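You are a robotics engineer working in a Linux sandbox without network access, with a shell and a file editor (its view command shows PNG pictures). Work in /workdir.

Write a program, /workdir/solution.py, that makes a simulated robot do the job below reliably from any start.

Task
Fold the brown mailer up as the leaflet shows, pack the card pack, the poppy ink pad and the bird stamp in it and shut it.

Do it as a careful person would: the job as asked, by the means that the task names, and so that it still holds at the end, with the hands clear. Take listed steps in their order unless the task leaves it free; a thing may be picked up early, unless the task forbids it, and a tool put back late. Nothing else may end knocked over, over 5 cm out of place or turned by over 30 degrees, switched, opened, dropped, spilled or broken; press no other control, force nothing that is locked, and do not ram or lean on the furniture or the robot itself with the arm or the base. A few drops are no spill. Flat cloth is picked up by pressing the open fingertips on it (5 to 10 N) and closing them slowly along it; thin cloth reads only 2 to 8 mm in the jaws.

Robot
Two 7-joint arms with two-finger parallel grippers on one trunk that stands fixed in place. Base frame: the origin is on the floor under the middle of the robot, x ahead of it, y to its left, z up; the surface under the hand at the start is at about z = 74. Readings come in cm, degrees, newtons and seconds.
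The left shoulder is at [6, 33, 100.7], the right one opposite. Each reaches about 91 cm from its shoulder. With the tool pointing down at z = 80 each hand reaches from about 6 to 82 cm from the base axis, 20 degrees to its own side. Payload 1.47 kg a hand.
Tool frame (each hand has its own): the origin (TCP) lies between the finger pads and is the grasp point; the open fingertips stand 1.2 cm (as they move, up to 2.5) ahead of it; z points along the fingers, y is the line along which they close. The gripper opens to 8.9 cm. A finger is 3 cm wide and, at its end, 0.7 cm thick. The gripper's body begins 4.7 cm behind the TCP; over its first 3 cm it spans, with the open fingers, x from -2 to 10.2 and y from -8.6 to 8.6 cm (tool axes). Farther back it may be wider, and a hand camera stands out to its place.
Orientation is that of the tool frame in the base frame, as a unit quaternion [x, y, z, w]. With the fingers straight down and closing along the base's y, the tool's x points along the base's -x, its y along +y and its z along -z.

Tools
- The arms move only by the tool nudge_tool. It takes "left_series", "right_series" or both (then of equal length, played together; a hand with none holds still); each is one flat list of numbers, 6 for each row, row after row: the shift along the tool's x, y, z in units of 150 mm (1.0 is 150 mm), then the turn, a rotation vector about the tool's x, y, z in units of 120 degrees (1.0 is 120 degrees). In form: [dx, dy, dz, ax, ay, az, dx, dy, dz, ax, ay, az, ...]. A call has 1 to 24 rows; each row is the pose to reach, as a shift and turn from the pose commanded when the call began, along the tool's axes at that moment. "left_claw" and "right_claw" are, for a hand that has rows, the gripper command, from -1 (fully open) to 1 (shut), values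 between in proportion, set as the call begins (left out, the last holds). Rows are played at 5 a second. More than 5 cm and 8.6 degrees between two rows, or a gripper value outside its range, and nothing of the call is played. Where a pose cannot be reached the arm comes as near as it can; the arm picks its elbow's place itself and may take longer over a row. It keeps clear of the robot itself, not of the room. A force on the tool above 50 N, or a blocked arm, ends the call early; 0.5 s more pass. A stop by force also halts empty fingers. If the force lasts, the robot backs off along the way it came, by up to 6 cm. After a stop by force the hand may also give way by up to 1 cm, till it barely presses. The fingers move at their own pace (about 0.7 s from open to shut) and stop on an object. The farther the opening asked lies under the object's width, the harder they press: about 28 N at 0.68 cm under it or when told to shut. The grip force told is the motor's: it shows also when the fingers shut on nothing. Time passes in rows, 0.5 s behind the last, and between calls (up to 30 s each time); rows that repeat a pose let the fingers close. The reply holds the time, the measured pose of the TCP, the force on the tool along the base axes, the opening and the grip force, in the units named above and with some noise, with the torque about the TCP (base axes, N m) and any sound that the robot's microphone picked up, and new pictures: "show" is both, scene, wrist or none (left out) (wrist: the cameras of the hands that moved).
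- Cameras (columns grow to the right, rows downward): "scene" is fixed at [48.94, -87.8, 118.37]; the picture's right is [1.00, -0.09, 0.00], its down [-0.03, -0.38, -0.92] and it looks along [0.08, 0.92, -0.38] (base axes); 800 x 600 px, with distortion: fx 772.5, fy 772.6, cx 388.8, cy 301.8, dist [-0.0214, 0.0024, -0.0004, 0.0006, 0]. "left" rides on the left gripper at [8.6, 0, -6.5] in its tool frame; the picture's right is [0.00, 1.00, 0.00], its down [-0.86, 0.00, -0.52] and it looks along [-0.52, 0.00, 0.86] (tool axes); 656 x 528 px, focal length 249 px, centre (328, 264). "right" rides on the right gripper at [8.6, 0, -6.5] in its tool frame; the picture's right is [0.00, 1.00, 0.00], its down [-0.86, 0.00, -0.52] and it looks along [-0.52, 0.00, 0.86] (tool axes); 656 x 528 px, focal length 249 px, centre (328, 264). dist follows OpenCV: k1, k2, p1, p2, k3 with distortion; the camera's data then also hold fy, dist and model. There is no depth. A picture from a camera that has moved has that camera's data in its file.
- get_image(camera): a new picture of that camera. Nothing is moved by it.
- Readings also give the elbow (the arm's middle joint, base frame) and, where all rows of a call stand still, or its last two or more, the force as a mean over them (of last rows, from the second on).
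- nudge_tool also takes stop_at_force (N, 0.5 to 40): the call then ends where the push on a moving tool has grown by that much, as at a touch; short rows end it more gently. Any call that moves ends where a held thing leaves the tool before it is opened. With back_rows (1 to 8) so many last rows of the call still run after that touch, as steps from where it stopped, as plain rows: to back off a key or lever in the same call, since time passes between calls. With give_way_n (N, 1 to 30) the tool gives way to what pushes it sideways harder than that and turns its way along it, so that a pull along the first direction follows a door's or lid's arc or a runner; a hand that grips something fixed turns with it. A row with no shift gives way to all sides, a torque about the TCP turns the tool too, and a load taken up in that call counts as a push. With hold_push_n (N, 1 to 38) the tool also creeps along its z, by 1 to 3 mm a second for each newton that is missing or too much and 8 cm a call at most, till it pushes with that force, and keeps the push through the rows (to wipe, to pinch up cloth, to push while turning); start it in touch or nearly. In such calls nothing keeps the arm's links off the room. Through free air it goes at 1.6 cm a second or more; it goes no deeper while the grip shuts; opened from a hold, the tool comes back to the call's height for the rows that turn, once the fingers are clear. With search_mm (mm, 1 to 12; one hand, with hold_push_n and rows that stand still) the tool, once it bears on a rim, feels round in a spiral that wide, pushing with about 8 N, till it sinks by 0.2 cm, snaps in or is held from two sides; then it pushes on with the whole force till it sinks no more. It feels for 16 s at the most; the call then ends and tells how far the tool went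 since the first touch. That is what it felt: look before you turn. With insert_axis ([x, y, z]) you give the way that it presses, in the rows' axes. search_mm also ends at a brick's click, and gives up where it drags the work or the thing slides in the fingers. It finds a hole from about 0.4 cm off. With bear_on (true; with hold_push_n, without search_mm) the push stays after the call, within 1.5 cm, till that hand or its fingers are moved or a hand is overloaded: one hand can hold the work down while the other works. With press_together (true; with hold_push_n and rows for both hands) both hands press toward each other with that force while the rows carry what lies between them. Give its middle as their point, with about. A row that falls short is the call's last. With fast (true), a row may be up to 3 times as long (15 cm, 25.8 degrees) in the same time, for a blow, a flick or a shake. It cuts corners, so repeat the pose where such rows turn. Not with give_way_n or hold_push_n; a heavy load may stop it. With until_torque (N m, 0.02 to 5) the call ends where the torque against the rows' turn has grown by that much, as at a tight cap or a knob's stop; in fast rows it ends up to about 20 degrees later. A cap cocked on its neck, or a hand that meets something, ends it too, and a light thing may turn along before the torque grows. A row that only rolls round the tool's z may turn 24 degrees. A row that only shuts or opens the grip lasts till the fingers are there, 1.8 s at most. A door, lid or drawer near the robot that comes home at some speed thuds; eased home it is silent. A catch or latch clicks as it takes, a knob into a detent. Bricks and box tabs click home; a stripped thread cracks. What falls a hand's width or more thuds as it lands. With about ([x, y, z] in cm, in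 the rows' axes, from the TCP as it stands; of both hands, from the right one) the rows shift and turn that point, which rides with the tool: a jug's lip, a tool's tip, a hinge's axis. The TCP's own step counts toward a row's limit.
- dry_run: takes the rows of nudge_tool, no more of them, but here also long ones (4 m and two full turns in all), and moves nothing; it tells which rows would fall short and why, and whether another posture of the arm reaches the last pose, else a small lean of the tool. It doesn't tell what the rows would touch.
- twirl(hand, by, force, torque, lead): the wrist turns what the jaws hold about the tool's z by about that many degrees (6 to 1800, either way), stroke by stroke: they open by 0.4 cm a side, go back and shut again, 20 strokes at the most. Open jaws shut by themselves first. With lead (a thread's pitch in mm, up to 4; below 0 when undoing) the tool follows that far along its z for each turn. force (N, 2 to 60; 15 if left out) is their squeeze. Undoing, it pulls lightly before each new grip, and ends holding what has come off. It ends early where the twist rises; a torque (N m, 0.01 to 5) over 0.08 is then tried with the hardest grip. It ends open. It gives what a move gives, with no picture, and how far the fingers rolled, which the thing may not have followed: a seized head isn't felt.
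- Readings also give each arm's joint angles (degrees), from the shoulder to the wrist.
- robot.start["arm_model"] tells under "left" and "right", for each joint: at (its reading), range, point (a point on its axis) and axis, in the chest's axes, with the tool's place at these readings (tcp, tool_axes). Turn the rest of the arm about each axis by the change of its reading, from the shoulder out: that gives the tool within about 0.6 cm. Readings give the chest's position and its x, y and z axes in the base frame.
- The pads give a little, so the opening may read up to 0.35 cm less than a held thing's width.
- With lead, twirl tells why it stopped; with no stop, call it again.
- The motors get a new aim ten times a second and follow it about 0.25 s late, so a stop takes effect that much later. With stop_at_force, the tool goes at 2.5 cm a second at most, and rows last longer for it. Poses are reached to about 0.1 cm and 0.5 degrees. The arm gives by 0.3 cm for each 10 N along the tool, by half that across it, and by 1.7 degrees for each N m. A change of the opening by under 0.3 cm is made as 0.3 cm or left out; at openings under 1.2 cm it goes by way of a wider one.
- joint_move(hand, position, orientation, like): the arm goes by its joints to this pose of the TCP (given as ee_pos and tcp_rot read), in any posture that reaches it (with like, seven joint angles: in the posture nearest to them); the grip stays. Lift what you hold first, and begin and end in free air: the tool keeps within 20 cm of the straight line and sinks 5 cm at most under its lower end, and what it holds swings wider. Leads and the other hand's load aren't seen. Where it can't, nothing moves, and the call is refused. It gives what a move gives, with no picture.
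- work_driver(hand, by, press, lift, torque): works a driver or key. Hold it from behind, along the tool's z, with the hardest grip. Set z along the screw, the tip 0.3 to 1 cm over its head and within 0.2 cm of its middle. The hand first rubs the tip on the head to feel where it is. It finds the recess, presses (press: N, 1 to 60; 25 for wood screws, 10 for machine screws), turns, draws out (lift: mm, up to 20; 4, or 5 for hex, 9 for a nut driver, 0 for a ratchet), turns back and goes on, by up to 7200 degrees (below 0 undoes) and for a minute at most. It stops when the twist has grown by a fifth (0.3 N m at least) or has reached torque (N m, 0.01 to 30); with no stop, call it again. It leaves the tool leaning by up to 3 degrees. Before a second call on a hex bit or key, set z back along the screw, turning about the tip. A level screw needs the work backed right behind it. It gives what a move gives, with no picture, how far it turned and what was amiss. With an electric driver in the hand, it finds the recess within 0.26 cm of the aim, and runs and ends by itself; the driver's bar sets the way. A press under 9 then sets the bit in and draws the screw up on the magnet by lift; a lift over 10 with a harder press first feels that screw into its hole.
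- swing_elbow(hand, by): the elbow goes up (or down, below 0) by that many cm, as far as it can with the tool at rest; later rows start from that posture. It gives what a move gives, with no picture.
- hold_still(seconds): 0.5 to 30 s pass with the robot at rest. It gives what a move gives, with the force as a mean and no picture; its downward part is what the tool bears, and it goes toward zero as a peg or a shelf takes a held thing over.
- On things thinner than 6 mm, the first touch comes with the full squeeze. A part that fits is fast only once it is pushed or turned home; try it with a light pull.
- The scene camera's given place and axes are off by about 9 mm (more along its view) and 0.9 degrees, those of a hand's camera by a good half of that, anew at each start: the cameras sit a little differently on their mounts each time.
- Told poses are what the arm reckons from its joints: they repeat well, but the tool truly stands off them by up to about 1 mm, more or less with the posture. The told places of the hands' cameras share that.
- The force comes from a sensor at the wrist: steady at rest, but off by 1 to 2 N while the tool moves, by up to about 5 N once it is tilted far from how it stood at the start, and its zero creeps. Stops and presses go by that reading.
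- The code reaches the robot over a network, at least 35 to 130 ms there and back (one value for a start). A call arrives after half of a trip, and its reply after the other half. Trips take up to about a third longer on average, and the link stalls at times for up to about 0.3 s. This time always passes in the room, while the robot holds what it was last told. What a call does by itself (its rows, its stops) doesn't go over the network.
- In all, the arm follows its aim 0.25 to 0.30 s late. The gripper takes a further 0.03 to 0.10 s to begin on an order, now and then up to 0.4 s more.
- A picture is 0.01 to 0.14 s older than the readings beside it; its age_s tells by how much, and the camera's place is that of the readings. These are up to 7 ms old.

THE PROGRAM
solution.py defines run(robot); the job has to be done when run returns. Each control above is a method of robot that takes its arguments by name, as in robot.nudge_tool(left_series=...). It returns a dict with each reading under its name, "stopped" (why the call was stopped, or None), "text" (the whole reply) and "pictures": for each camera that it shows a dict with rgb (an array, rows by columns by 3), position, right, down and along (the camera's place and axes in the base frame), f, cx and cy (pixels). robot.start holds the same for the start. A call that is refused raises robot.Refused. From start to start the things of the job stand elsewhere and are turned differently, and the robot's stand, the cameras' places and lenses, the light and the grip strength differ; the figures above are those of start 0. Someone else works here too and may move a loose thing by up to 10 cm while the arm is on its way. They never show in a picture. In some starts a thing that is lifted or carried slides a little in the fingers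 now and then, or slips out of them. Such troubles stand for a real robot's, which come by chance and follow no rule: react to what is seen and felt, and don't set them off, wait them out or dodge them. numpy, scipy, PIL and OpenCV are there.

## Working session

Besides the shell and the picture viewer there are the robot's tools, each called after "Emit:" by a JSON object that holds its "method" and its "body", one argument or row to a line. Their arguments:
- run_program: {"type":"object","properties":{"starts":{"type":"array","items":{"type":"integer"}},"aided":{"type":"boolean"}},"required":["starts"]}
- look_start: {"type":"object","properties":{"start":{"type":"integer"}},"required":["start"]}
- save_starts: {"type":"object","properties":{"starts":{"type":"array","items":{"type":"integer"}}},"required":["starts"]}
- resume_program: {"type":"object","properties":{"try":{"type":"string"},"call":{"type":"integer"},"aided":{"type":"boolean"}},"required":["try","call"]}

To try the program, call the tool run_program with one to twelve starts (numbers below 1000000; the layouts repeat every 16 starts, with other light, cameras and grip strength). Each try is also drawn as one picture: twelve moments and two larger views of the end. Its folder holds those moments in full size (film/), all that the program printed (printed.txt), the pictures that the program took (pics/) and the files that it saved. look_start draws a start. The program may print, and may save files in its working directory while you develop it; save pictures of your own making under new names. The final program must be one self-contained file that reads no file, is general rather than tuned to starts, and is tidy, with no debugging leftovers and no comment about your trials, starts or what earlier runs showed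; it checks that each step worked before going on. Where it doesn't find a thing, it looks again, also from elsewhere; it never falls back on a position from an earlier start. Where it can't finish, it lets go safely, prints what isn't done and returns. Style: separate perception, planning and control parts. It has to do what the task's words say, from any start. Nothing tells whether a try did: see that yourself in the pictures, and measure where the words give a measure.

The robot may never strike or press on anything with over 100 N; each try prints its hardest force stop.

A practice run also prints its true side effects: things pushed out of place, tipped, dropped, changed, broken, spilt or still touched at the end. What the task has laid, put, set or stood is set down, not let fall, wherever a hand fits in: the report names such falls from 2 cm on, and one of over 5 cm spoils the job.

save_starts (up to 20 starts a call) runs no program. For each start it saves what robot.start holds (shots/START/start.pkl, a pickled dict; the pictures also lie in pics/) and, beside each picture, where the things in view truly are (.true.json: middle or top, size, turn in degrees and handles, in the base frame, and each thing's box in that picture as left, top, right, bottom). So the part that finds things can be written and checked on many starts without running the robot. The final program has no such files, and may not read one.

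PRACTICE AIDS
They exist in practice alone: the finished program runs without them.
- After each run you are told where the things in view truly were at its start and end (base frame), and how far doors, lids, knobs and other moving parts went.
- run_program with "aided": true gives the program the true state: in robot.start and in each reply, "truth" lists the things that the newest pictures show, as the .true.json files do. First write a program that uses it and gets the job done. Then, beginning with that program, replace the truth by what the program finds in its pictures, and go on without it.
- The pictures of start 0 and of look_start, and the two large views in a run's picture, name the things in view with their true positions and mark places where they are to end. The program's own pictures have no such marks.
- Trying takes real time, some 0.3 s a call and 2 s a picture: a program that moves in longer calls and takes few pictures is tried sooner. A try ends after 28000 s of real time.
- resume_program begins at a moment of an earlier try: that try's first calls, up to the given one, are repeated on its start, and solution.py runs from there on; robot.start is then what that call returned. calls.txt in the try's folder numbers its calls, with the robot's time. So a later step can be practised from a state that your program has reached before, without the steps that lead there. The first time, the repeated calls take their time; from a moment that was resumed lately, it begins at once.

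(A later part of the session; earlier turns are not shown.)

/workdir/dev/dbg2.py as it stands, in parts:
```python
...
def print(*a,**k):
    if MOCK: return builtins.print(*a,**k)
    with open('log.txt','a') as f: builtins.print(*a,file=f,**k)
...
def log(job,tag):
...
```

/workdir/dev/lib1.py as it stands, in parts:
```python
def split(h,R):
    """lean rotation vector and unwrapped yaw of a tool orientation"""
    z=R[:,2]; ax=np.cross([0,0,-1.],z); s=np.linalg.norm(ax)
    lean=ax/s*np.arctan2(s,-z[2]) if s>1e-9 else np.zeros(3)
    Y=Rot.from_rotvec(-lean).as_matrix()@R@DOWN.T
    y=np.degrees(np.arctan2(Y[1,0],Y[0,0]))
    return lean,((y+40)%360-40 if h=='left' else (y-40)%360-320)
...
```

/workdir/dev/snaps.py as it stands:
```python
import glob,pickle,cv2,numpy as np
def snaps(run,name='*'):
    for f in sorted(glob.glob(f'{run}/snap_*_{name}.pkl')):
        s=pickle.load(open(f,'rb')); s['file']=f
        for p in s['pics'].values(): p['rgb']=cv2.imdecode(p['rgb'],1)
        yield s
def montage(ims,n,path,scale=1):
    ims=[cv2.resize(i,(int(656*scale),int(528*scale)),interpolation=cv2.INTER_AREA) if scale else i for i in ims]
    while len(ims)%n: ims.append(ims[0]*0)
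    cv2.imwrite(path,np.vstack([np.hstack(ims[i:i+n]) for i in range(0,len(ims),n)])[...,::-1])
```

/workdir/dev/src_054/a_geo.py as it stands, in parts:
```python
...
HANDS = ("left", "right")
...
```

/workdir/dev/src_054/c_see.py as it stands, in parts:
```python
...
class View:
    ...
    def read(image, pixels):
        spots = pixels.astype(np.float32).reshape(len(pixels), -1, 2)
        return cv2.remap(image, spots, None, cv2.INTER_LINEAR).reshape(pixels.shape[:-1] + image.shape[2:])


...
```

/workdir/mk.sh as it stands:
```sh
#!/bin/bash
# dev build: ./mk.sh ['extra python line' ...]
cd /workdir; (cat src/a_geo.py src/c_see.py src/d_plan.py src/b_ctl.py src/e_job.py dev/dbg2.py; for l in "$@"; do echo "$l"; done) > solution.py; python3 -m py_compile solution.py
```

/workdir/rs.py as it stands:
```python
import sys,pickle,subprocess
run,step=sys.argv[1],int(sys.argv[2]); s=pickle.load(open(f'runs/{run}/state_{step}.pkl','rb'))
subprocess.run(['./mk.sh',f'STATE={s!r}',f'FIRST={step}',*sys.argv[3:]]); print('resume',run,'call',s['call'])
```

```bash
cd /workdir && grep -E '^1[1-4]:' runs/054_start31/log.txt | grep -E 'pad=|stamp=|look' | cut -c1-260; grep -n "" runs/054_start100/calls.txt | sed -n 241,245p | cut -c1-260
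```

```text
11:look39 e(0.0,0.0,0) a1.00  #260 t400 | 
11:look40 e(-0.0,-0.3,-0) a1.00  #279 t441 |l[-4.4 -6.2 3.8] F[1 -1 5] w0.32 |r[24.1 1.8 21.9] F[-0 -2 2] w3.0 | F=90 tk=66 c=(49.9,15.1,-90,0) pack=(50.2,15.1,75.1,0,0) pad=(50.4,15.0,76.7,0,0) stamp=(50.4,15.1,78.4,0,0)
12:look41 e(-0.0,-0.3,0) a0.94  #287 t462 |l[-4.4 -6.2 3.8] F[-0 -0 6] w0.27 |r[22.0 -0.1 16.0] F[-0 -2 1] | lid=-1 rw=92
13:look42 e(-0.0,0.1,0) a0.96  #292 t467 |r[22.0 -0.1 16.0] F[-0 -2 2] | 
13:look43 e(0.0,0.0,0) a0.92  #305 t492 |r[4.3 -6.1 3.7] F[-2 -1 7] w0.27 | B=89 lw=95 c=(49.8,14.9,-90,0) pack=(50.1,14.9,75.1,0,0) pad=(51.0,14.8,76.7,0,0) stamp=(47.7,14.9,78.4,-2,0)
14:look44 e(0.1,0.0,0) a0.95  #310 t497 | 
14:steer #329 t528 |l[0.0 -2.4 9.0] F[0 3 3] w7.08 |r[10.6 -0.9 7.2] F[-1 -2 11] w5.08 | lid=70 tk=104 pad=(50.8,14.8,76.7,1,0) stamp=(47.6,14.9,78.4,-1,0) <row 1 (left hand): held thing left tool; commanded p>
14:look45 e(0.1,0.2,0) a0.98 lid-4 #343 t575 | c=(49.6,15.0,-89,0)
241:241 359.4 s nudge_tool
242:242 360.5 s nudge_tool
243:243 361.7 s nudge_tool
244:244 362.7 s hold_still
245:245 362.8 s get_image
```

```bash
cd /workdir && mkdir -p /tmp/x && for r in 052 053; do for d in runs/${r}_start*; do grep -q 'DONE' $d/log.txt && python3 - $d <<'EOF'
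import sys,re,numpy as np
d=sys.argv[1]; t=open(d+'/log.txt').read(); g={k:np.array(eval(re.findall(rf' {k}=(\([^)]*\))',t)[-1])) for k in('c','pack','pad','stamp')}
o=[(k,round(g[k][0]-g['c'][0]-.3,1),round(g[k][1]-g['c'][1],1),g[k][2],g[k][4]) for k in('pack','pad','stamp')]
if any(max(abs(a[1]),abs(a[2]))>.7 or a[4]>1 for a in o): print(d,[tuple(map(str,a)) for a in o])
EOF
done; done
python3 - <<'EOF'
import sys; sys.argv=['x']
exec(open('/workdir/dev/vis.py').read())
S=[s for s in snaps('runs/054_start31','look') if s['file'][-11:-9] in('42','43')]
montage([s['pics'][h]['rgb'] for s in S for h in HANDS],4,'v/m.png',.5)
EOF
```

```text
(no output)
```

View /workdir/v/m.png

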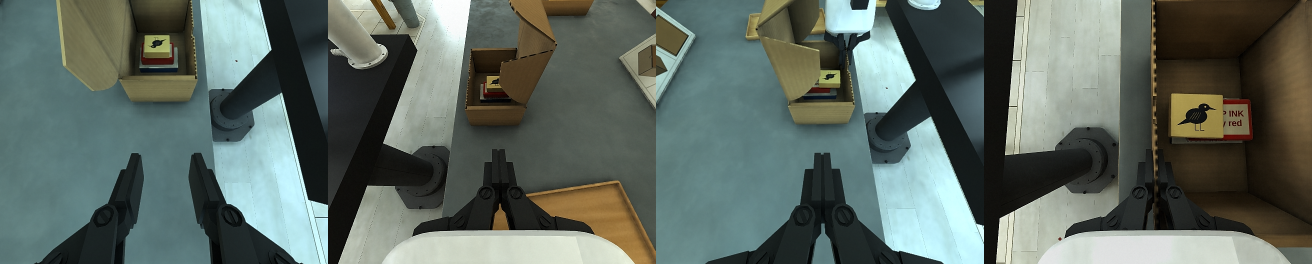

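```bash
cd /workdir && python3 rs.py 054_start96 8 'USE_TRUTH=False' 'STOP=11' "SLIPS={'card pack':1,'poppy ink pad':3,'bird stamp':5}"
```

```text
resume 054_start96 call 203
```

Emit:
{"method": "resume_program", "body": {
  "try": "054_start96",
  "call": 203,
  "aided": true
}}

```text
start 96: the program ran to its end; ended at 529 s after 134 calls; force stops 0; side effects: none; picture: runs/055_start96/film.png
truly, at the start (base frame, cm): brown mailer middle [54.5, 7.8, 74.1], turned -60.0 degrees; card pack middle [64.2, -32.7, 75.2], turned -140.0 degrees; brown mailer inside top [54.9, 8.0, 74.3], turned -60.0 degrees; poppy ink pad middle [58.8, -25.5, 75.2], turned -147.0 degrees; bird stamp middle [53.8, -18.6, 75.3], turned -137.0 degrees; brown mailer left front ear middle [40.0, 13.5, 74.1], turned to -0.0 degrees (shut 90.0, open 0.0); brown mailer left outer wall middle [47.7, 19.4, 74.1], turned to 0.0 degrees (shut 90.0, open 0.0); brown mailer left wall top middle [45.6, 22.9, 74.1], turned to 0.0 degrees (shut 90.0, open 0.0); brown mailer front wall middle [46.1, 2.9, 74.1], turned to 0.0 degrees (shut 90.0, open 0.0); brown mailer left inner wall middle [43.7, 26.3, 74.1], turned to 0.0 degrees (shut 90.0, open 0.0); brown mailer left back ear middle [56.6, 23.3, 74.1], turned to 0.0 degrees (shut 90.0, open 0.0); brown mailer back wall middle [63.0, 12.8, 74.1], turned to -0.0 degrees (shut 90.0, open 0.0); order tray middle [59.1, -25.9, 74.6], turned -143.0 degrees; brown mailer right front ear middle [52.4, -7.7, 74.1], turned to -0.0 degrees (shut 90.0, open 0.0); brown mailer right outer wall middle [61.3, -3.8, 74.1], turned to 0.0 degrees (shut 90.0, open 0.0); brown mailer left lid wing middle [65.5, 27.5, 74.1], turned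 to 0.0 degrees (shut 90.0, open 0.0)
truly, at the end (base frame, cm): brown mailer middle [49.8, 15.1, 74.1], turned -90.0 degrees; card pack middle [49.9, 14.9, 75.1], turned 0.0 degrees; brown mailer inside top [50.2, 15.1, 74.3], turned -90.0 degrees; poppy ink pad middle [50.1, 15.0, 76.7], turned 1.0 degrees; bird stamp middle [50.4, 14.9, 78.4], turned 0.0 degrees; brown mailer right lid wing middle [56.3, 3.7, 87.5], turned to 7.1 degrees (shut 90.0, open 0.0); brown mailer right wall top middle [49.8, 5.6, 81.5], turned to 87.1 degrees (shut 90.0, open 0.0); brown mailer left lid wing middle [56.6, 26.6, 87.4], turned to -0.6 degrees (shut 90.0, open 0.0); brown mailer left wall top middle [49.7, 24.7, 81.4], turned to 91.7 degrees (shut 90.0, open 0.0); brown mailer right outer wall middle [49.8, 5.3, 77.8], turned to 89.6 degrees (shut 90.0, open 0.0); brown mailer right front ear middle [46.3, 5.6, 77.8], turned to 89.5 degrees (shut 90.0, open 0.0); brown mailer right inner wall middle [49.8, 6.0, 77.9], turned to 92.3 degrees (shut 90.0, open 0.0); brown mailer right back ear middle [53.4, 5.6, 77.8], turned to 89.5 degrees (shut 90.0, open 0.0); brown mailer left outer wall middle [49.7, 25.0, 77.8], turned to 89.6 degrees (shut 90.0, open 0.0); brown mailer left front ear middle [46.2, 24.6, 77.8], turned to 89.5 degrees (shut 90.0, open 0.0); brown mailer left inner wall middle [49.7, 24.3, 77.8], turned to 87.7 degrees (shut 90.0, open 0.0)
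truly, parts that move: brown mailer left front ear turns from 90 (shut) to 0 (open) degrees: -0 at the start, -6.2 to 145.9 on the way, 89.5 at the end; brown mailer left outer wall turns from 90 (shut) to 0 (open) degrees: 0 at the start, -0.1 to 90.3 on the way, 89.6 at the end; brown mailer left wall top turns from 90 (shut) to 0 (open) degrees: 0 at the start, 0 to 99.7 on the way, 91.7 at the end; brown mailer front wall turns from 90 (shut) to 0 (open) degrees: 0 at the start, -4.8 to 139 on the way, 87.9 at the end; brown mailer left inner wall turns from 90 (shut) to 0 (open) degrees: 0 at the start, 0 to 105.1 on the way, 87.7 at the end; brown mailer left back ear turns from 90 (shut) to 0 (open) degrees: 0 at the start, -1.7 to 136.6 on the way, 89.5 at the end; brown mailer back wall turns from 90 (shut) to 0 (open) degrees: -0 at the start, -1.3 to 88.7 on the way, 86.9 at the end; brown mailer right front ear turns from 90 (shut) to 0 (open) degrees: -0 at the start, -6.2 to 148.9 on the way, 89.5 at the end
```

```bash
cd /workdir && grep -E 'SLIP|TROUBLE|LOST|inbox|DONE|GAVE|find' runs/055_start96/log.txt | cut -c1-170
```

```text
8:find1 e(-0.1,0.1,-0) #206 t325 | rw=7 lt=92 rt=87 lo=90 ro=90 lfe=90 li=88 rfe=90 ri=92 lbe=90 F=88 B=87 c=(49.7,15.1,-90,0) pack=(64.1,-32.7,75.2,-140,0) pad=(58.7,-25
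8:find2 e(-0.0,0.0,-1) #209 t329 | 
8:LET SLIP #217 t339 | pack=(64.1,-32.7,75.2,-144,0)
8:find4 e(-0.1,0.1,-1) #225 t355 | 
8:find5 e(-0.0,0.1,-1) #228 t360 | 
8:inbox8 ok #243 t383 |r[0.1 0.3 11.0] F[-0 0 0] w6.44 | pack=(49.9,14.9,75.1,0,0) <row 7 (right hand): force on tool changed by as much as >
9:find9 e(-0.0,0.0,0) #247 t390 | 
9:find10 e(-0.1,0.0,0) #250 t394 | 
9:LET SLIP #258 t407 | pad=(47.3,-12.3,75.5,11,18)
9:find12 LOST #265 t418 | 
9:find13 LOST #268 t422 | 
9:find14 e(-0.0,0.2,0) #271 t425 | 
9:find15 e(-0.1,0.1,-2) #274 t429 | 
9:find16 e(-0.2,0.1,-3) #282 t439 | pad=(47.3,-12.1,75.5,10,12) stamp=(53.6,-17.4,75.3,-138,0)
9:inbox19 ok #296 t461 |r[0.1 0.3 11.0] F[-0 0 0] w5.72 | pad=(50.1,15.0,76.7,1,0) <row 3 (right hand): force on tool changed by as much as >
10:find20 e(-0.1,-0.0,0) #300 t468 | 
10:find21 e(-0.1,0.1,-0) #303 t472 | 
10:LET SLIP #312 t488 | stamp=(47.5,-1.1,74.9,5,0) <heard: thud>
10:find23 e(0.2,-0.4,-0) #319 t501 | 
10:find24 e(-0.3,0.0,-0) #322 t508 | 
10:inbox27 ok #336 t526 |r[0.1 0.2 10.9] F[-0 0 0] w5.21 | stamp=(50.4,14.9,78.4,0,0) <row 4 (right hand): force on tool changed by as much as >
10:DONE #337 t529 | 
```

```bash
cd /workdir && cat > final.sh <<'EOF'
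#!/bin/bash
cd /workdir; cat src/a_geo.py src/c_see.py src/d_plan.py src/b_ctl.py src/e_job.py | grep -v '^ *self\.mark(' > solution.py; python3 -m py_compile solution.py; wc -l solution.py
EOF
chmod +x final.sh && ./final.sh && python3 - <<'EOF'
import ast,re,collections,builtins
s=open('solution.py').read(); t=ast.parse(s)
used=collections.Counter(n.id for n in ast.walk(t) if isinstance(n,ast.Name) and isinstance(n.ctx,ast.Load))+collections.Counter(n.attr for n in ast.walk(t) if isinstance(n,ast.Attribute) and isinstance(n.ctx,ast.Load))
defs={n.name for n in ast.walk(t) if isinstance(n,(ast.FunctionDef,ast.ClassDef))}|{n.id for n in ast.walk(t) if isinstance(n,ast.Name) and isinstance(n.ctx,ast.Store)}|{n.attr for n in ast.walk(t) if isinstance(n,ast.Attribute) and isinstance(n.ctx,ast.Store)}|{(a.asname or a.name) for n in ast.walk(t) if isinstance(n,(ast.Import,ast.ImportFrom)) for a in n.names}
print('unused',[d for d in defs if not used[d]])
args={a.arg for n in ast.walk(t) if isinstance(n,ast.arguments) for a in n.args+n.kwonlyargs+[x for x in (n.vararg,n.kwarg) if x]}|{n.name for n in ast.walk(t) if isinstance(n,ast.ExceptHandler)}
print('undefined',{n.id for n in ast.walk(t) if isinstance(n,ast.Name)}-defs-args-set(dir(builtins)))
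for f in ast.walk(t):
    if isinstance(f,ast.FunctionDef):
        loads={n.id for n in ast.walk(f) if isinstance(n,ast.Name) and isinstance(n.ctx,ast.Load)}
        st={n.id for n in ast.walk(f) if isinstance(n,ast.Name) and isinstance(n.ctx,ast.Store)}|{a.arg for a in f.args.args}
        if st-loads-{'_','self'}: print('unused local',f.name,st-loads-{'_'})
print('long',[i for i,l in enumerate(s.split('\n'),1) if len(l)>120]); print(re.findall(r'.*(?:truth|mark\(|open\(|pickle|debug|trial).*',s)); print([l.strip() for l in s.split('\n') if '#' in l and '===' not in l])
EOF
sed -n '/^    # ---- packing/,/^    # ---- the lid/p' solution.py
```

```text
1695 solution.py
unused ['run', '_', '__init__']
undefined set()
long []
[]
['# Geometry', '# The mailer and the goods', '# Perception', 'CARD_WARMTH, TABLE_WARMTH = 0.7, 0.1  # log of red over blue', '# Planning: poses of the hands, mostly in the axes of the mailer (box)', '# Control', '# The job', '# ---- looking', '# ---- holding and letting go', '# ---- front and back walls', '# ---- ears', '# ---- side walls', '# ---- packing', '# ---- the lid']
    # ---- packing

    def find(self, name, level):
        return find_thing(self.views(["right"])[0], name, level)

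    def search(self, name):
        """Looks for one of the goods from one place after another."""
        for pose in goods_search_poses():
            self.arms.take_posture("right", GOODS_POSTURE, pose)
            thing = self.find(name, TABLE + TRAY_FLOOR)
            if thing:
                return thing
        raise Trouble(f"the {name} was not found")

    def choose_grasp(self, name, thing):
        grasp = plan_grasp(thing, GOODS[name], self.shoulder, self.box)
        require(grasp, f"the {name} is out of reach")
        return grasp

    def pick(self, name, thing):
        """Looks once more from close above the thing, and grips it if it still lies there."""
        arms = self.arms
        for _ in range(5):
            grasp = self.choose_grasp(name, thing)
            arms.go("right", grasp.taking(7), opening=grasp.width + 1.8)
            seen = self.find(name, TABLE + TRAY_FLOOR) or self.search(name)
            near, thing = apart(seen, thing)[0] < 2, seen
            if near:
                grasp = self.choose_grasp(name, thing)
                arms.go("right", grasp.taking(3), opening=grasp.width + 1.8)
                arms.go("right", grasp.taking(0.3), step=1, stop_at_force=8)
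                if abs(arms.grip("right", grasp.width - 0.4) - grasp.width) < 0.25:
                    self.holding["right"] = name
                    return grasp
                arms.grip("right", grasp.width + 1.8)
                arms.go("right", grasp.taking(7))
        raise Trouble(f"the {name} could not be gripped")

    def set_down(self, lowest):
        """Lowers the right hand toward this pose until its load rests, and opens it."""
        arms = self.arms
        arms.go("right", lowest, step=0.3, stop_at_force=4)
        self.holding["right"] = None
        arms.grip("right", arms.opening("right") + 1, 2)

    def carry(self, grasp, *poses):
        """Moves the right hand with its load. False if that slips out on the way."""
        self.arms.go("right", *poses)
        if self.arms.opening("right") < grasp.width - 0.25:
            self.holding["right"] = None
        return self.holding["right"] is not None

    def carry_in(self, grasp):
        """Takes what the right hand holds into the box. True if it was held until it rested there."""
        if not self.carry(grasp, *carrying_path(self.look(hands=["left"]), grasp)):
            return False
        box = self.look(hands=["left"])
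        above = stacking_pose(box, grasp, CARRYING_HEIGHT)
        held = self.carry(grasp, above, stacking_pose(box, grasp, self.stack_height + 1.2))
        if held:
            self.set_down(stacking_pose(box, grasp, CARD - 0.7))
        self.arms.go("right", above)
        return held

    def seen_in_box(self, name):
        view = self.views(["right"])[0]
        things = [find_thing(view, name, TABLE + height) for height in (CARD, self.stack_height)]
        return any(thing and lies_within(self.box, thing) for thing in things)

    def fetch(self, name, thing):
        """True if the thing has come into the box."""
        grasp = self.pick(name, thing)
        packed = self.carry_in(grasp) or self.seen_in_box(name)
        self.arms.go("right", *leaving_box_path(self.box))
        return packed

    def pack(self, name):
        """Stacks one of the goods in the middle of the box; if it slips out on the way, fetches it again."""
        for _ in range(4):
            thing = self.search(name)
            if lies_within(self.box, thing) or self.fetch(name, thing):
                self.stack_height += GOODS[name][2]
                return
        raise Trouble(f"the {name} keeps slipping out")

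    # ---- the lid
```

```bash
cd /workdir && cp solution.py dev/final_v1.py; md5sum solution.py
```

```text
fcf288a181c7338770bc2f84e54527ba  solution.py
```

Emit:
{"method": "run_program", "body": {
  "starts": [297,298,300,301,302,303,304,306,307,308,310,312]
}}

```text
start 297: the program ran to its end; ended at 611 s after 342 calls; force stops 0; side effects: none; picture: runs/056_start297/film.png
truly, at the start (base frame, cm): brown mailer middle [52.7, 21.3, 74.1], turned -100.0 degrees; card pack middle [66.3, -16.9, 75.2], turned 72.0 degrees; brown mailer inside top [53.1, 21.2, 74.3], turned -100.0 degrees; poppy ink pad middle [74.8, -20.1, 75.2], turned 65.0 degrees; bird stamp middle [82.7, -23.1, 75.3], turned 75.0 degrees; brown mailer right front ear middle [41.0, 10.9, 74.1], turned to -0.0 degrees (shut 90.0, open 0.0); brown mailer front wall middle [43.0, 23.0, 74.1], turned to 0.0 degrees (shut 90.0, open 0.0); brown mailer right outer wall middle [50.3, 8.0, 74.1], turned to 0.0 degrees (shut 90.0, open 0.0); brown mailer right wall top middle [49.7, 4.1, 74.1], turned to 0.0 degrees (shut 90.0, open 0.0); brown mailer right inner wall middle [49.0, 0.2, 74.1], turned to 0.0 degrees (shut 90.0, open 0.0); brown mailer left front ear middle [45.2, 35.0, 74.1], turned to -0.0 degrees (shut 90.0, open 0.0); brown mailer right back ear middle [60.1, 7.5, 74.1], turned to 0.0 degrees (shut 90.0, open 0.0); brown mailer back wall middle [62.3, 19.6, 74.1], turned to -0.0 degrees (shut 90.0, open 0.0); brown mailer left outer wall middle [55.0, 34.6, 74.1], turned to 0.0 degrees (shut 90.0, open 0.0); brown mailer left wall top middle [55.7, 38.5, 74.1], turned to 0.0 degrees (shut 90.0, open 0.0); brown mailer left back ear middle [64.3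, 31.7, 74.1], turned to 0.0 degrees (shut 90.0, open 0.0)
truly, at the end (base frame, cm): brown mailer right wall top middle [49.7, 5.4, 81.5], turned to 85.6 degrees (shut 90.0, open 0.0); brown mailer left wall top middle [49.5, 24.4, 81.5], turned to 90.2 degrees (shut 90.0, open 0.0); brown mailer right outer wall middle [49.7, 5.0, 77.8], turned to 89.6 degrees (shut 90.0, open 0.0); brown mailer left outer wall middle [49.5, 24.8, 77.8], turned to 89.6 degrees (shut 90.0, open 0.0); brown mailer right inner wall middle [49.7, 5.8, 77.9], turned to 93.8 degrees (shut 90.0, open 0.0); brown mailer left inner wall middle [49.5, 24.0, 77.9], turned to 89.3 degrees (shut 90.0, open 0.0); brown mailer right lid wing middle [49.8, 6.3, 78.5], turned to 92.4 degrees (shut 90.0, open 0.0); brown mailer left lid wing middle [49.6, 23.4, 78.5], turned to 94.3 degrees (shut 90.0, open 0.0); order tray middle [74.3, -19.9, 74.6], turned 69.0 degrees; brown mailer back wall middle [55.7, 15.0, 77.8], turned to 91.0 degrees (shut 90.0, open 0.0); brown mailer lid middle [49.7, 14.9, 81.2], turned to 91.1 degrees (shut 90.0, open 0.0); brown mailer tuck flap middle [43.7, 14.8, 77.7], turned to 88.5 degrees (shut 90.0, open 0.0); brown mailer front wall middle [43.4, 14.8, 77.8], turned to 89.2 degrees (shut 90.0, open 0.0); yellow t-shirt middle [77.9, 71.2, 77.8], its own corners (two of the hem, then the upper outer ends) [[72.2, 71.6, 74.5], [76.0, 71.0, 74.5], [80.4, 61.6, 74.5], [73.2, 79.1, 74.5]], the middle of its top edge [87.4, 70.5, 74.5], 20% lying open; plywood shirt bin middle [78.0, 70.5, 76.5], turned -90.0 degrees; cheek tray middle [73.0, 65.0, 59.1], turned -90.0 degrees
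truly, parts that move: brown mailer right front ear turns from 90 (shut) to 0 (open) degrees: -0 at the start, -5.1 to 150 on the way, 89.5 at the end; brown mailer front wall turns from 90 (shut) to 0 (open) degrees: 0 at the start, -5 to 138.3 on the way, 89.2 at the end; brown mailer right outer wall turns from 90 (shut) to 0 (open) degrees: 0 at the start, 0 to 90.3 on the way, 89.6 at the end; brown mailer right wall top turns from 90 (shut) to 0 (open) degrees: 0 at the start, 0 to 99.7 on the way, 85.6 at the end; brown mailer right inner wall turns from 90 (shut) to 0 (open) degrees: 0 at the start, 0 to 105 on the way, 93.8 at the end; brown mailer left front ear turns from 90 (shut) to 0 (open) degrees: -0 at the start, -5.1 to 144.1 on the way, 89.6 at the end; brown mailer right back ear turns from 90 (shut) to 0 (open) degrees: 0 at the start, -1.6 to 136.9 on the way, 89.6 at the end; brown mailer back wall turns from 90 (shut) to 0 (open) degrees: -0 at the start, -1.4 to 91.1 on the way, 91 at the end
The mailer is folded, packed and shut.

start 298: the program ran to its end; ended at 605 s after 349 calls; force stops 0; side effects: none; picture: runs/056_start298/film.png
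truly, at the start (base frame, cm): brown mailer middle [52.3, 16.2, 74.1], turned -114.0 degrees; card pack middle [60.0, -41.3, 75.2], turned -165.0 degrees; brown mailer inside top [52.7, 16.0, 74.3], turned -114.0 degrees; poppy ink pad middle [58.1, -32.5, 75.2], turned -172.0 degrees; bird stamp middle [56.3, -24.2, 75.3], turned -162.0 degrees; brown mailer right front ear middle [38.4, 9.0, 74.1], turned to -0.0 degrees (shut 90.0, open 0.0); brown mailer right outer wall middle [46.7, 3.9, 74.1], turned to 0.0 degrees (shut 90.0, open 0.0); brown mailer front wall middle [43.4, 20.2, 74.1], turned to 0.0 degrees (shut 90.0, open 0.0); brown mailer right wall top middle [45.1, 0.3, 74.1], turned to 0.0 degrees (shut 90.0, open 0.0); brown mailer right inner wall middle [43.5, -3.3, 74.1], turned to 0.0 degrees (shut 90.0, open 0.0); brown mailer right back ear middle [56.1, 1.1, 74.1], turned to 0.0 degrees (shut 90.0, open 0.0); brown mailer back wall middle [61.2, 12.2, 74.1], turned to -0.0 degrees (shut 90.0, open 0.0); brown mailer left front ear middle [48.5, 31.4, 74.1], turned to -0.0 degrees (shut 90.0, open 0.0); brown mailer left outer wall middle [57.9, 28.5, 74.1], turned to 0.0 degrees (shut 90.0, open 0.0); brown mailer left back ear middle [66.2, 23.4, 74.1], turned to 0.0 degrees (shut 90.0, open 0.0); brown mailer right lid wing middle [65.3, -2.2, 74.1], turned to 0.0 degrees (shut 90.0, open 0.0)
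truly, at the end (base frame, cm): brown mailer right wall top middle [49.8, 5.3, 81.5], turned to 85.5 degrees (shut 90.0, open 0.0); brown mailer left wall top middle [49.3, 24.4, 81.4], turned to 91.1 degrees (shut 90.0, open 0.0); brown mailer right outer wall middle [49.8, 5.0, 77.8], turned to 89.6 degrees (shut 90.0, open 0.0); brown mailer left outer wall middle [49.2, 24.7, 77.8], turned to 89.6 degrees (shut 90.0, open 0.0); brown mailer right lid wing middle [49.9, 6.2, 78.5], turned to 90.4 degrees (shut 90.0, open 0.0); brown mailer right inner wall middle [49.8, 5.7, 77.9], turned to 93.9 degrees (shut 90.0, open 0.0); brown mailer left lid wing middle [49.4, 23.4, 78.5], turned to 92.6 degrees (shut 90.0, open 0.0); brown mailer left inner wall middle [49.3, 24.0, 77.8], turned to 88.3 degrees (shut 90.0, open 0.0); brown mailer back wall middle [55.6, 15.0, 77.8], turned to 91.0 degrees (shut 90.0, open 0.0); order tray middle [58.2, -33.0, 74.6], turned -168.0 degrees; brown mailer lid middle [49.6, 14.9, 81.2], turned to 91.1 degrees (shut 90.0, open 0.0); brown mailer tuck flap middle [43.7, 14.7, 77.7], turned to 88.5 degrees (shut 90.0, open 0.0); brown mailer front wall middle [43.4, 14.7, 77.8], turned to 89.2 degrees (shut 90.0, open 0.0); yellow t-shirt middle [77.9, 66.2, 77.8], its own corners (two of the hem, then the upper outer ends) [[72.2, 66.6, 74.5], [76.0, 66.0, 74.5], [80.4, 56.6, 74.5], [73.2, 74.1, 74.5]], the middle of its top edge [87.4, 65.5, 74.5], 20% lying open; plywood shirt bin middle [78.0, 65.5, 76.5], turned -90.0 degrees
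truly, parts that move: brown mailer right front ear turns from 90 (shut) to 0 (open) degrees: -0 at the start, -4.3 to 149.8 on the way, 89.5 at the end; brown mailer right outer wall turns from 90 (shut) to 0 (open) degrees: 0 at the start, 0 to 90.3 on the way, 89.6 at the end; brown mailer front wall turns from 90 (shut) to 0 (open) degrees: 0 at the start, -4.6 to 137.7 on the way, 89.2 at the end; brown mailer right wall top turns from 90 (shut) to 0 (open) degrees: 0 at the start, 0 to 99.7 on the way, 85.5 at the end; brown mailer right inner wall turns from 90 (shut) to 0 (open) degrees: 0 at the start, 0 to 104.8 on the way, 93.9 at the end; brown mailer right back ear turns from 90 (shut) to 0 (open) degrees: 0 at the start, -1.9 to 136.4 on the way, 89.6 at the end; brown mailer back wall turns from 90 (shut) to 0 (open) degrees: -0 at the start, -1.1 to 91.1 on the way, 91 at the end; brown mailer left front ear turns from 90 (shut) to 0 (open) degrees: -0 at the start, -4.3 to 145.3 on the way, 89.6 at the end
The mailer is folded, packed and shut.

start 300: the program ran to its end; ended at 557 s after 380 calls; force stops 0; side effects: none; picture: runs/056_start300/film.png
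truly, at the start (base frame, cm): brown mailer middle [57.7, 14.1, 74.1], turned -37.0 degrees; card pack middle [76.6, -16.1, 75.2], turned -26.0 degrees; brown mailer inside top [57.9, 14.4, 74.3], turned -37.0 degrees; poppy ink pad middle [72.2, -23.9, 75.2], turned -33.0 degrees; bird stamp middle [68.0, -31.3, 75.3], turned -23.0 degrees; brown mailer left front ear middle [42.0, 13.9, 74.1], turned to -0.0 degrees (shut 90.0, open 0.0); brown mailer left outer wall middle [46.9, 22.3, 74.1], turned to -0.0 degrees (shut 90.0, open 0.0); brown mailer left wall top middle [43.8, 24.7, 74.1], turned to 0.0 degrees (shut 90.0, open 0.0); brown mailer left inner wall middle [40.6, 27.1, 74.1], turned to 0.0 degrees (shut 90.0, open 0.0); brown mailer front wall middle [51.7, 6.3, 74.1], turned to 0.0 degrees (shut 90.0, open 0.0); brown mailer left back ear middle [53.8, 29.2, 74.1], turned to 0.0 degrees (shut 90.0, open 0.0); brown mailer back wall middle [63.6, 21.9, 74.1], turned to -0.0 degrees (shut 90.0, open 0.0); brown mailer left lid wing middle [60.4, 36.5, 74.1], turned to 0.0 degrees (shut 90.0, open 0.0); brown mailer right front ear middle [61.6, -1.0, 74.1], turned to -0.0 degrees (shut 90.0, open 0.0); brown mailer right outer wall middle [68.4, 5.9, 74.1], turned to 0.0 degrees (shut 90.0, open 0.0); brown mailer lid middle [69.5, 29.6, 74.1], turned to 0.0 degrees (shut 90.0, open 0.0)
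truly, at the end (base frame, cm): brown mailer middle [48.8, 3.6, 74.1], turned -81.0 degrees; card pack middle [50.0, -2.4, 75.1], turned 9.0 degrees; brown mailer inside top [49.2, 3.7, 74.3], turned -81.0 degrees; poppy ink pad middle [47.8, -9.0, 74.8], turned 10.0 degrees; bird stamp middle [68.0, -31.3, 75.3], turned -23.0 degrees; brown mailer right lid wing middle [57.1, -6.6, 87.5], turned to 8.8 degrees (shut 90.0, open 0.0); brown mailer right wall top middle [50.3, -5.8, 81.4], turned to 92.5 degrees (shut 90.0, open 0.0); brown mailer tuck flap middle [56.4, 4.8, 96.7], turned to -0.0 degrees (shut 90.0, open 0.0); brown mailer left lid wing middle [54.0, 16.1, 87.4], turned to 0.0 degrees (shut 90.0, open 0.0); brown mailer right front ear middle [46.8, -6.3, 77.8], turned to 89.5 degrees (shut 90.0, open 0.0); brown mailer right outer wall middle [50.4, -6.1, 77.8], turned to 89.6 degrees (shut 90.0, open 0.0); brown mailer right inner wall middle [50.3, -5.4, 77.8], turned to 86.9 degrees (shut 90.0, open 0.0); brown mailer lid middle [55.8, 4.8, 87.4], turned to 0.1 degrees (shut 90.0, open 0.0); brown mailer right back ear middle [53.9, -5.2, 77.8], turned to 89.5 degrees (shut 90.0, open 0.0); brown mailer left wall top middle [47.3, 13.1, 81.4], turned to 91.1 degrees (shut 90.0, open 0.0); brown mailer front wall middle [42.6, 2.6, 77.8], turned to 86.6 degrees (shut 90.0, open 0.0)
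truly, parts that move: brown mailer left front ear turns from 90 (shut) to 0 (open) degrees: -0 at the start, -6.7 to 147.4 on the way, 89.5 at the end; brown mailer left outer wall turns from 90 (shut) to 0 (open) degrees: -0 at the start, -0.1 to 90.3 on the way, 89.6 at the end; brown mailer left wall top turns from 90 (shut) to 0 (open) degrees: 0 at the start, 0 to 99.4 on the way, 91.1 at the end; brown mailer left inner wall turns from 90 (shut) to 0 (open) degrees: 0 at the start, 0 to 105.5 on the way, 88.3 at the end; brown mailer front wall turns from 90 (shut) to 0 (open) degrees: 0 at the start, -5.2 to 139.4 on the way, 86.6 at the end; brown mailer left back ear turns from 90 (shut) to 0 (open) degrees: 0 at the start, -1.8 to 136.3 on the way, 89.5 at the end; brown mailer back wall turns from 90 (shut) to 0 (open) degrees: -0 at the start, -1.3 to 87.1 on the way, 86.2 at the end; brown mailer left lid wing turns from 90 (shut) to 0 (open) degrees: 0 at the start, 0 to 0 on the way, 0 at the end
Stopped, as the poppy ink pad could not be gripped. Not done: pack the poppy ink pad, pack the bird stamp, fold the tuck flap, fold the right wing, fold the left wing, shut the lid.

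start 301: the program ran to its end; ended at 597 s after 345 calls; force stops 0; side effects: none; picture: runs/056_start301/film.png
truly, at the start (base frame, cm): brown mailer middle [56.3, 26.2, 74.1], turned -107.0 degrees; card pack middle [78.4, -11.2, 75.2], turned -94.0 degrees; brown mailer inside top [56.7, 26.1, 74.3], turned -107.0 degrees; poppy ink pad middle [69.5, -10.1, 75.2], turned -101.0 degrees; bird stamp middle [61.0, -9.1, 75.3], turned -91.0 degrees; brown mailer front wall middle [47.0, 29.1, 74.1], turned to 0.0 degrees (shut 90.0, open 0.0); brown mailer right front ear middle [43.5, 17.3, 74.1], turned to -0.0 degrees (shut 90.0, open 0.0); brown mailer left front ear middle [50.7, 40.8, 74.1], turned to -0.0 degrees (shut 90.0, open 0.0); brown mailer right outer wall middle [52.4, 13.3, 74.1], turned to 0.0 degrees (shut 90.0, open 0.0); brown mailer right inner wall middle [50.1, 5.8, 74.1], turned to 0.0 degrees (shut 90.0, open 0.0); brown mailer left outer wall middle [60.3, 39.2, 74.1], turned to 0.0 degrees (shut 90.0, open 0.0); brown mailer right wall top middle [51.2, 9.5, 74.1], turned to 0.0 degrees (shut 90.0, open 0.0); brown mailer back wall middle [65.7, 23.4, 74.1], turned to -0.0 degrees (shut 90.0, open 0.0); brown mailer left wall top middle [61.4, 43.0, 74.1], turned to 0.0 degrees (shut 90.0, open 0.0); brown mailer right back ear middle [62.0, 11.7, 74.1], turned to 0.0 degrees (shut 90.0, open 0.0); order tray middle [70.0, -10.2, 74.6], turned -97.0 degrees
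truly, at the end (base frame, cm): order tray middle [70.0, -10.2, 74.6], turned -97.0 degrees; brown mailer right wall top middle [49.9, 5.4, 81.5], turned to 87.4 degrees (shut 90.0, open 0.0); brown mailer left wall top middle [49.6, 24.5, 81.4], turned to 91.0 degrees (shut 90.0, open 0.0); brown mailer right outer wall middle [49.9, 5.1, 77.8], turned to 89.6 degrees (shut 90.0, open 0.0); brown mailer left outer wall middle [49.6, 24.8, 77.8], turned to 89.6 degrees (shut 90.0, open 0.0); brown mailer right lid wing middle [50.0, 6.3, 78.5], turned to 90.1 degrees (shut 90.0, open 0.0); brown mailer right inner wall middle [49.8, 5.8, 77.9], turned to 92.0 degrees (shut 90.0, open 0.0); brown mailer left inner wall middle [49.6, 24.1, 77.8], turned to 88.4 degrees (shut 90.0, open 0.0); brown mailer left lid wing middle [49.7, 23.5, 78.5], turned to 94.1 degrees (shut 90.0, open 0.0); brown mailer right front ear middle [46.4, 5.4, 77.7], turned to 89.5 degrees (shut 90.0, open 0.0); brown mailer back wall middle [55.8, 15.0, 77.8], turned to 91.0 degrees (shut 90.0, open 0.0); brown mailer lid middle [49.8, 15.0, 81.2], turned to 91.1 degrees (shut 90.0, open 0.0); brown mailer tuck flap middle [43.8, 14.9, 77.7], turned to 88.5 degrees (shut 90.0, open 0.0); brown mailer front wall middle [43.5, 14.9, 77.8], turned to 89.2 degrees (shut 90.0, open 0.0)
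truly, parts that move: brown mailer front wall turns from 90 (shut) to 0 (open) degrees: 0 at the start, -5 to 138.9 on the way, 89.2 at the end; brown mailer right front ear turns from 90 (shut) to 0 (open) degrees: -0 at the start, -6.1 to 150.6 on the way, 89.5 at the end; brown mailer left front ear turns from 90 (shut) to 0 (open) degrees: -0 at the start, -6.1 to 145.2 on the way, 89.6 at the end; brown mailer right outer wall turns from 90 (shut) to 0 (open) degrees: 0 at the start, 0 to 90.3 on the way, 89.6 at the end; brown mailer right inner wall turns from 90 (shut) to 0 (open) degrees: 0 at the start, 0 to 104.7 on the way, 92 at the end; brown mailer left outer wall turns from 90 (shut) to 0 (open) degrees: 0 at the start, -0.1 to 90.3 on the way, 89.6 at the end; brown mailer right wall top turns from 90 (shut) to 0 (open) degrees: 0 at the start, 0 to 99.6 on the way, 87.4 at the end; brown mailer back wall turns from 90 (shut) to 0 (open) degrees: -0 at the start, -1.4 to 91.1 on the way, 91 at the end
The mailer is folded, packed and shut.

start 302: the program ran to its end; ended at 582 s after 346 calls; force stops 0; side effects: none; picture: runs/056_start302/film.png
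truly, at the start (base frame, cm): brown mailer middle [54.1, 18.4, 74.1], turned -78.0 degrees; card pack middle [54.0, -19.1, 75.2], turned 88.0 degrees; brown mailer inside top [54.5, 18.5, 74.3], turned -78.0 degrees; poppy ink pad middle [62.9, -19.8, 75.2], turned 81.0 degrees; bird stamp middle [71.4, -20.5, 75.3], turned 91.0 degrees; order tray middle [62.4, -19.8, 74.6], turned 85.0 degrees; brown mailer front wall middle [44.5, 16.4, 74.1], turned to 0.0 degrees (shut 90.0, open 0.0); brown mailer left front ear middle [42.0, 28.4, 74.1], turned to -0.0 degrees (shut 90.0, open 0.0); brown mailer right front ear middle [47.2, 4.4, 74.1], turned to -0.0 degrees (shut 90.0, open 0.0); brown mailer left outer wall middle [51.2, 31.6, 74.1], turned to 0.0 degrees (shut 90.0, open 0.0); brown mailer right inner wall middle [58.6, -2.5, 74.1], turned to 0.0 degrees (shut 90.0, open 0.0); brown mailer right outer wall middle [56.9, 5.2, 74.1], turned to 0.0 degrees (shut 90.0, open 0.0); brown mailer left wall top middle [50.4, 35.5, 74.1], turned to 0.0 degrees (shut 90.0, open 0.0); brown mailer back wall middle [63.7, 20.5, 74.1], turned to -0.0 degrees (shut 90.0, open 0.0); brown mailer right wall top middle [57.8, 1.3, 74.1], turned to 0.0 degrees (shut 90.0, open 0.0); brown mailer left inner wall middle [49.6, 39.4, 74.1], turned to 0.0 degrees (shut 90.0, open 0.0)
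truly, at the end (base frame, cm): order tray middle [62.4, -19.8, 74.6], turned 85.0 degrees; brown mailer left wall top middle [49.1, 24.6, 81.4], turned to 90.7 degrees (shut 90.0, open 0.0); brown mailer right wall top middle [49.5, 5.6, 81.5], turned to 84.8 degrees (shut 90.0, open 0.0); brown mailer left outer wall middle [49.1, 24.9, 77.8], turned to 89.6 degrees (shut 90.0, open 0.0); brown mailer right outer wall middle [49.5, 5.2, 77.8], turned to 89.6 degrees (shut 90.0, open 0.0); brown mailer left inner wall middle [49.1, 24.2, 77.8], turned to 88.7 degrees (shut 90.0, open 0.0); brown mailer left lid wing middle [49.3, 23.5, 78.5], turned to 95.4 degrees (shut 90.0, open 0.0); brown mailer right lid wing middle [49.6, 6.3, 78.5], turned to 89.2 degrees (shut 90.0, open 0.0); brown mailer right inner wall middle [49.5, 5.9, 77.9], turned to 94.6 degrees (shut 90.0, open 0.0); brown mailer back wall middle [55.4, 15.2, 77.8], turned to 91.0 degrees (shut 90.0, open 0.0); brown mailer lid middle [49.3, 15.1, 81.2], turned to 91.1 degrees (shut 90.0, open 0.0); brown mailer tuck flap middle [43.4, 15.0, 77.7], turned to 88.5 degrees (shut 90.0, open 0.0); brown mailer front wall middle [43.1, 15.0, 77.8], turned to 89.2 degrees (shut 90.0, open 0.0); yellow t-shirt middle [77.9, 71.2, 77.8], its own corners (two of the hem, then the upper outer ends) [[72.2, 71.6, 74.5], [76.0, 71.0, 74.5], [80.4, 61.6, 74.5], [73.2, 79.1, 74.5]], the middle of its top edge [87.4, 70.5, 74.5], 20% lying open; plywood shirt bin middle [78.0, 70.5, 76.5], turned -90.0 degrees
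truly, parts that move: brown mailer front wall turns from 90 (shut) to 0 (open) degrees: 0 at the start, -4.8 to 136.5 on the way, 89.2 at the end; brown mailer left front ear turns from 90 (shut) to 0 (open) degrees: -0 at the start, -2.6 to 147.5 on the way, 89.6 at the end; brown mailer right front ear turns from 90 (shut) to 0 (open) degrees: -0 at the start, -2.6 to 148.2 on the way, 89.6 at the end; brown mailer left outer wall turns from 90 (shut) to 0 (open) degrees: 0 at the start, -0.1 to 90.3 on the way, 89.6 at the end; brown mailer right inner wall turns from 90 (shut) to 0 (open) degrees: 0 at the start, 0 to 108.4 on the way, 94.6 at the end; brown mailer right outer wall turns from 90 (shut) to 0 (open) degrees: 0 at the start, 0 to 90.3 on the way, 89.6 at the end; brown mailer left wall top turns from 90 (shut) to 0 (open) degrees: 0 at the start, 0 to 99.1 on the way, 90.7 at the end; brown mailer back wall turns from 90 (shut) to 0 (open) degrees: -0 at the start, -1.3 to 91.1 on the way, 91 at the end
The mailer is folded, packed and shut.

start 303: the program ran to its end; ended at 576 s after 336 calls; force stops 0; side effects: none; picture: runs/056_start303/film.png
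truly, at the start (base frame, cm): brown mailer middle [53.7, 23.5, 74.1], turned -89.0 degrees; card pack middle [70.5, -16.4, 75.2], turned -80.0 degrees; brown mailer inside top [54.1, 23.5, 74.3], turned -89.0 degrees; poppy ink pad middle [61.6, -17.6, 75.2], turned -87.0 degrees; bird stamp middle [53.2, -18.7, 75.3], turned -77.0 degrees; order tray middle [62.1, -17.5, 74.6], turned -83.0 degrees; brown mailer front wall middle [44.0, 23.3, 74.1], turned to 0.0 degrees (shut 90.0, open 0.0); brown mailer right front ear middle [44.2, 11.1, 74.1], turned to -0.0 degrees (shut 90.0, open 0.0); brown mailer left front ear middle [43.9, 35.6, 74.1], turned to -0.0 degrees (shut 90.0, open 0.0); brown mailer right outer wall middle [53.9, 10.0, 74.1], turned to 0.0 degrees (shut 90.0, open 0.0); brown mailer right inner wall middle [54.0, 2.1, 74.1], turned to 0.0 degrees (shut 90.0, open 0.0); brown mailer right wall top middle [54.0, 6.0, 74.1], turned to 0.0 degrees (shut 90.0, open 0.0); brown mailer left outer wall middle [53.5, 37.0, 74.1], turned to 0.0 degrees (shut 90.0, open 0.0); brown mailer back wall middle [63.5, 23.6, 74.1], turned to -0.0 degrees (shut 90.0, open 0.0); brown mailer left wall top middle [53.5, 40.9, 74.1], turned to 0.0 degrees (shut 90.0, open 0.0); brown mailer right back ear middle [63.6, 11.3, 74.1], turned to 0.0 degrees (shut 90.0, open 0.0)
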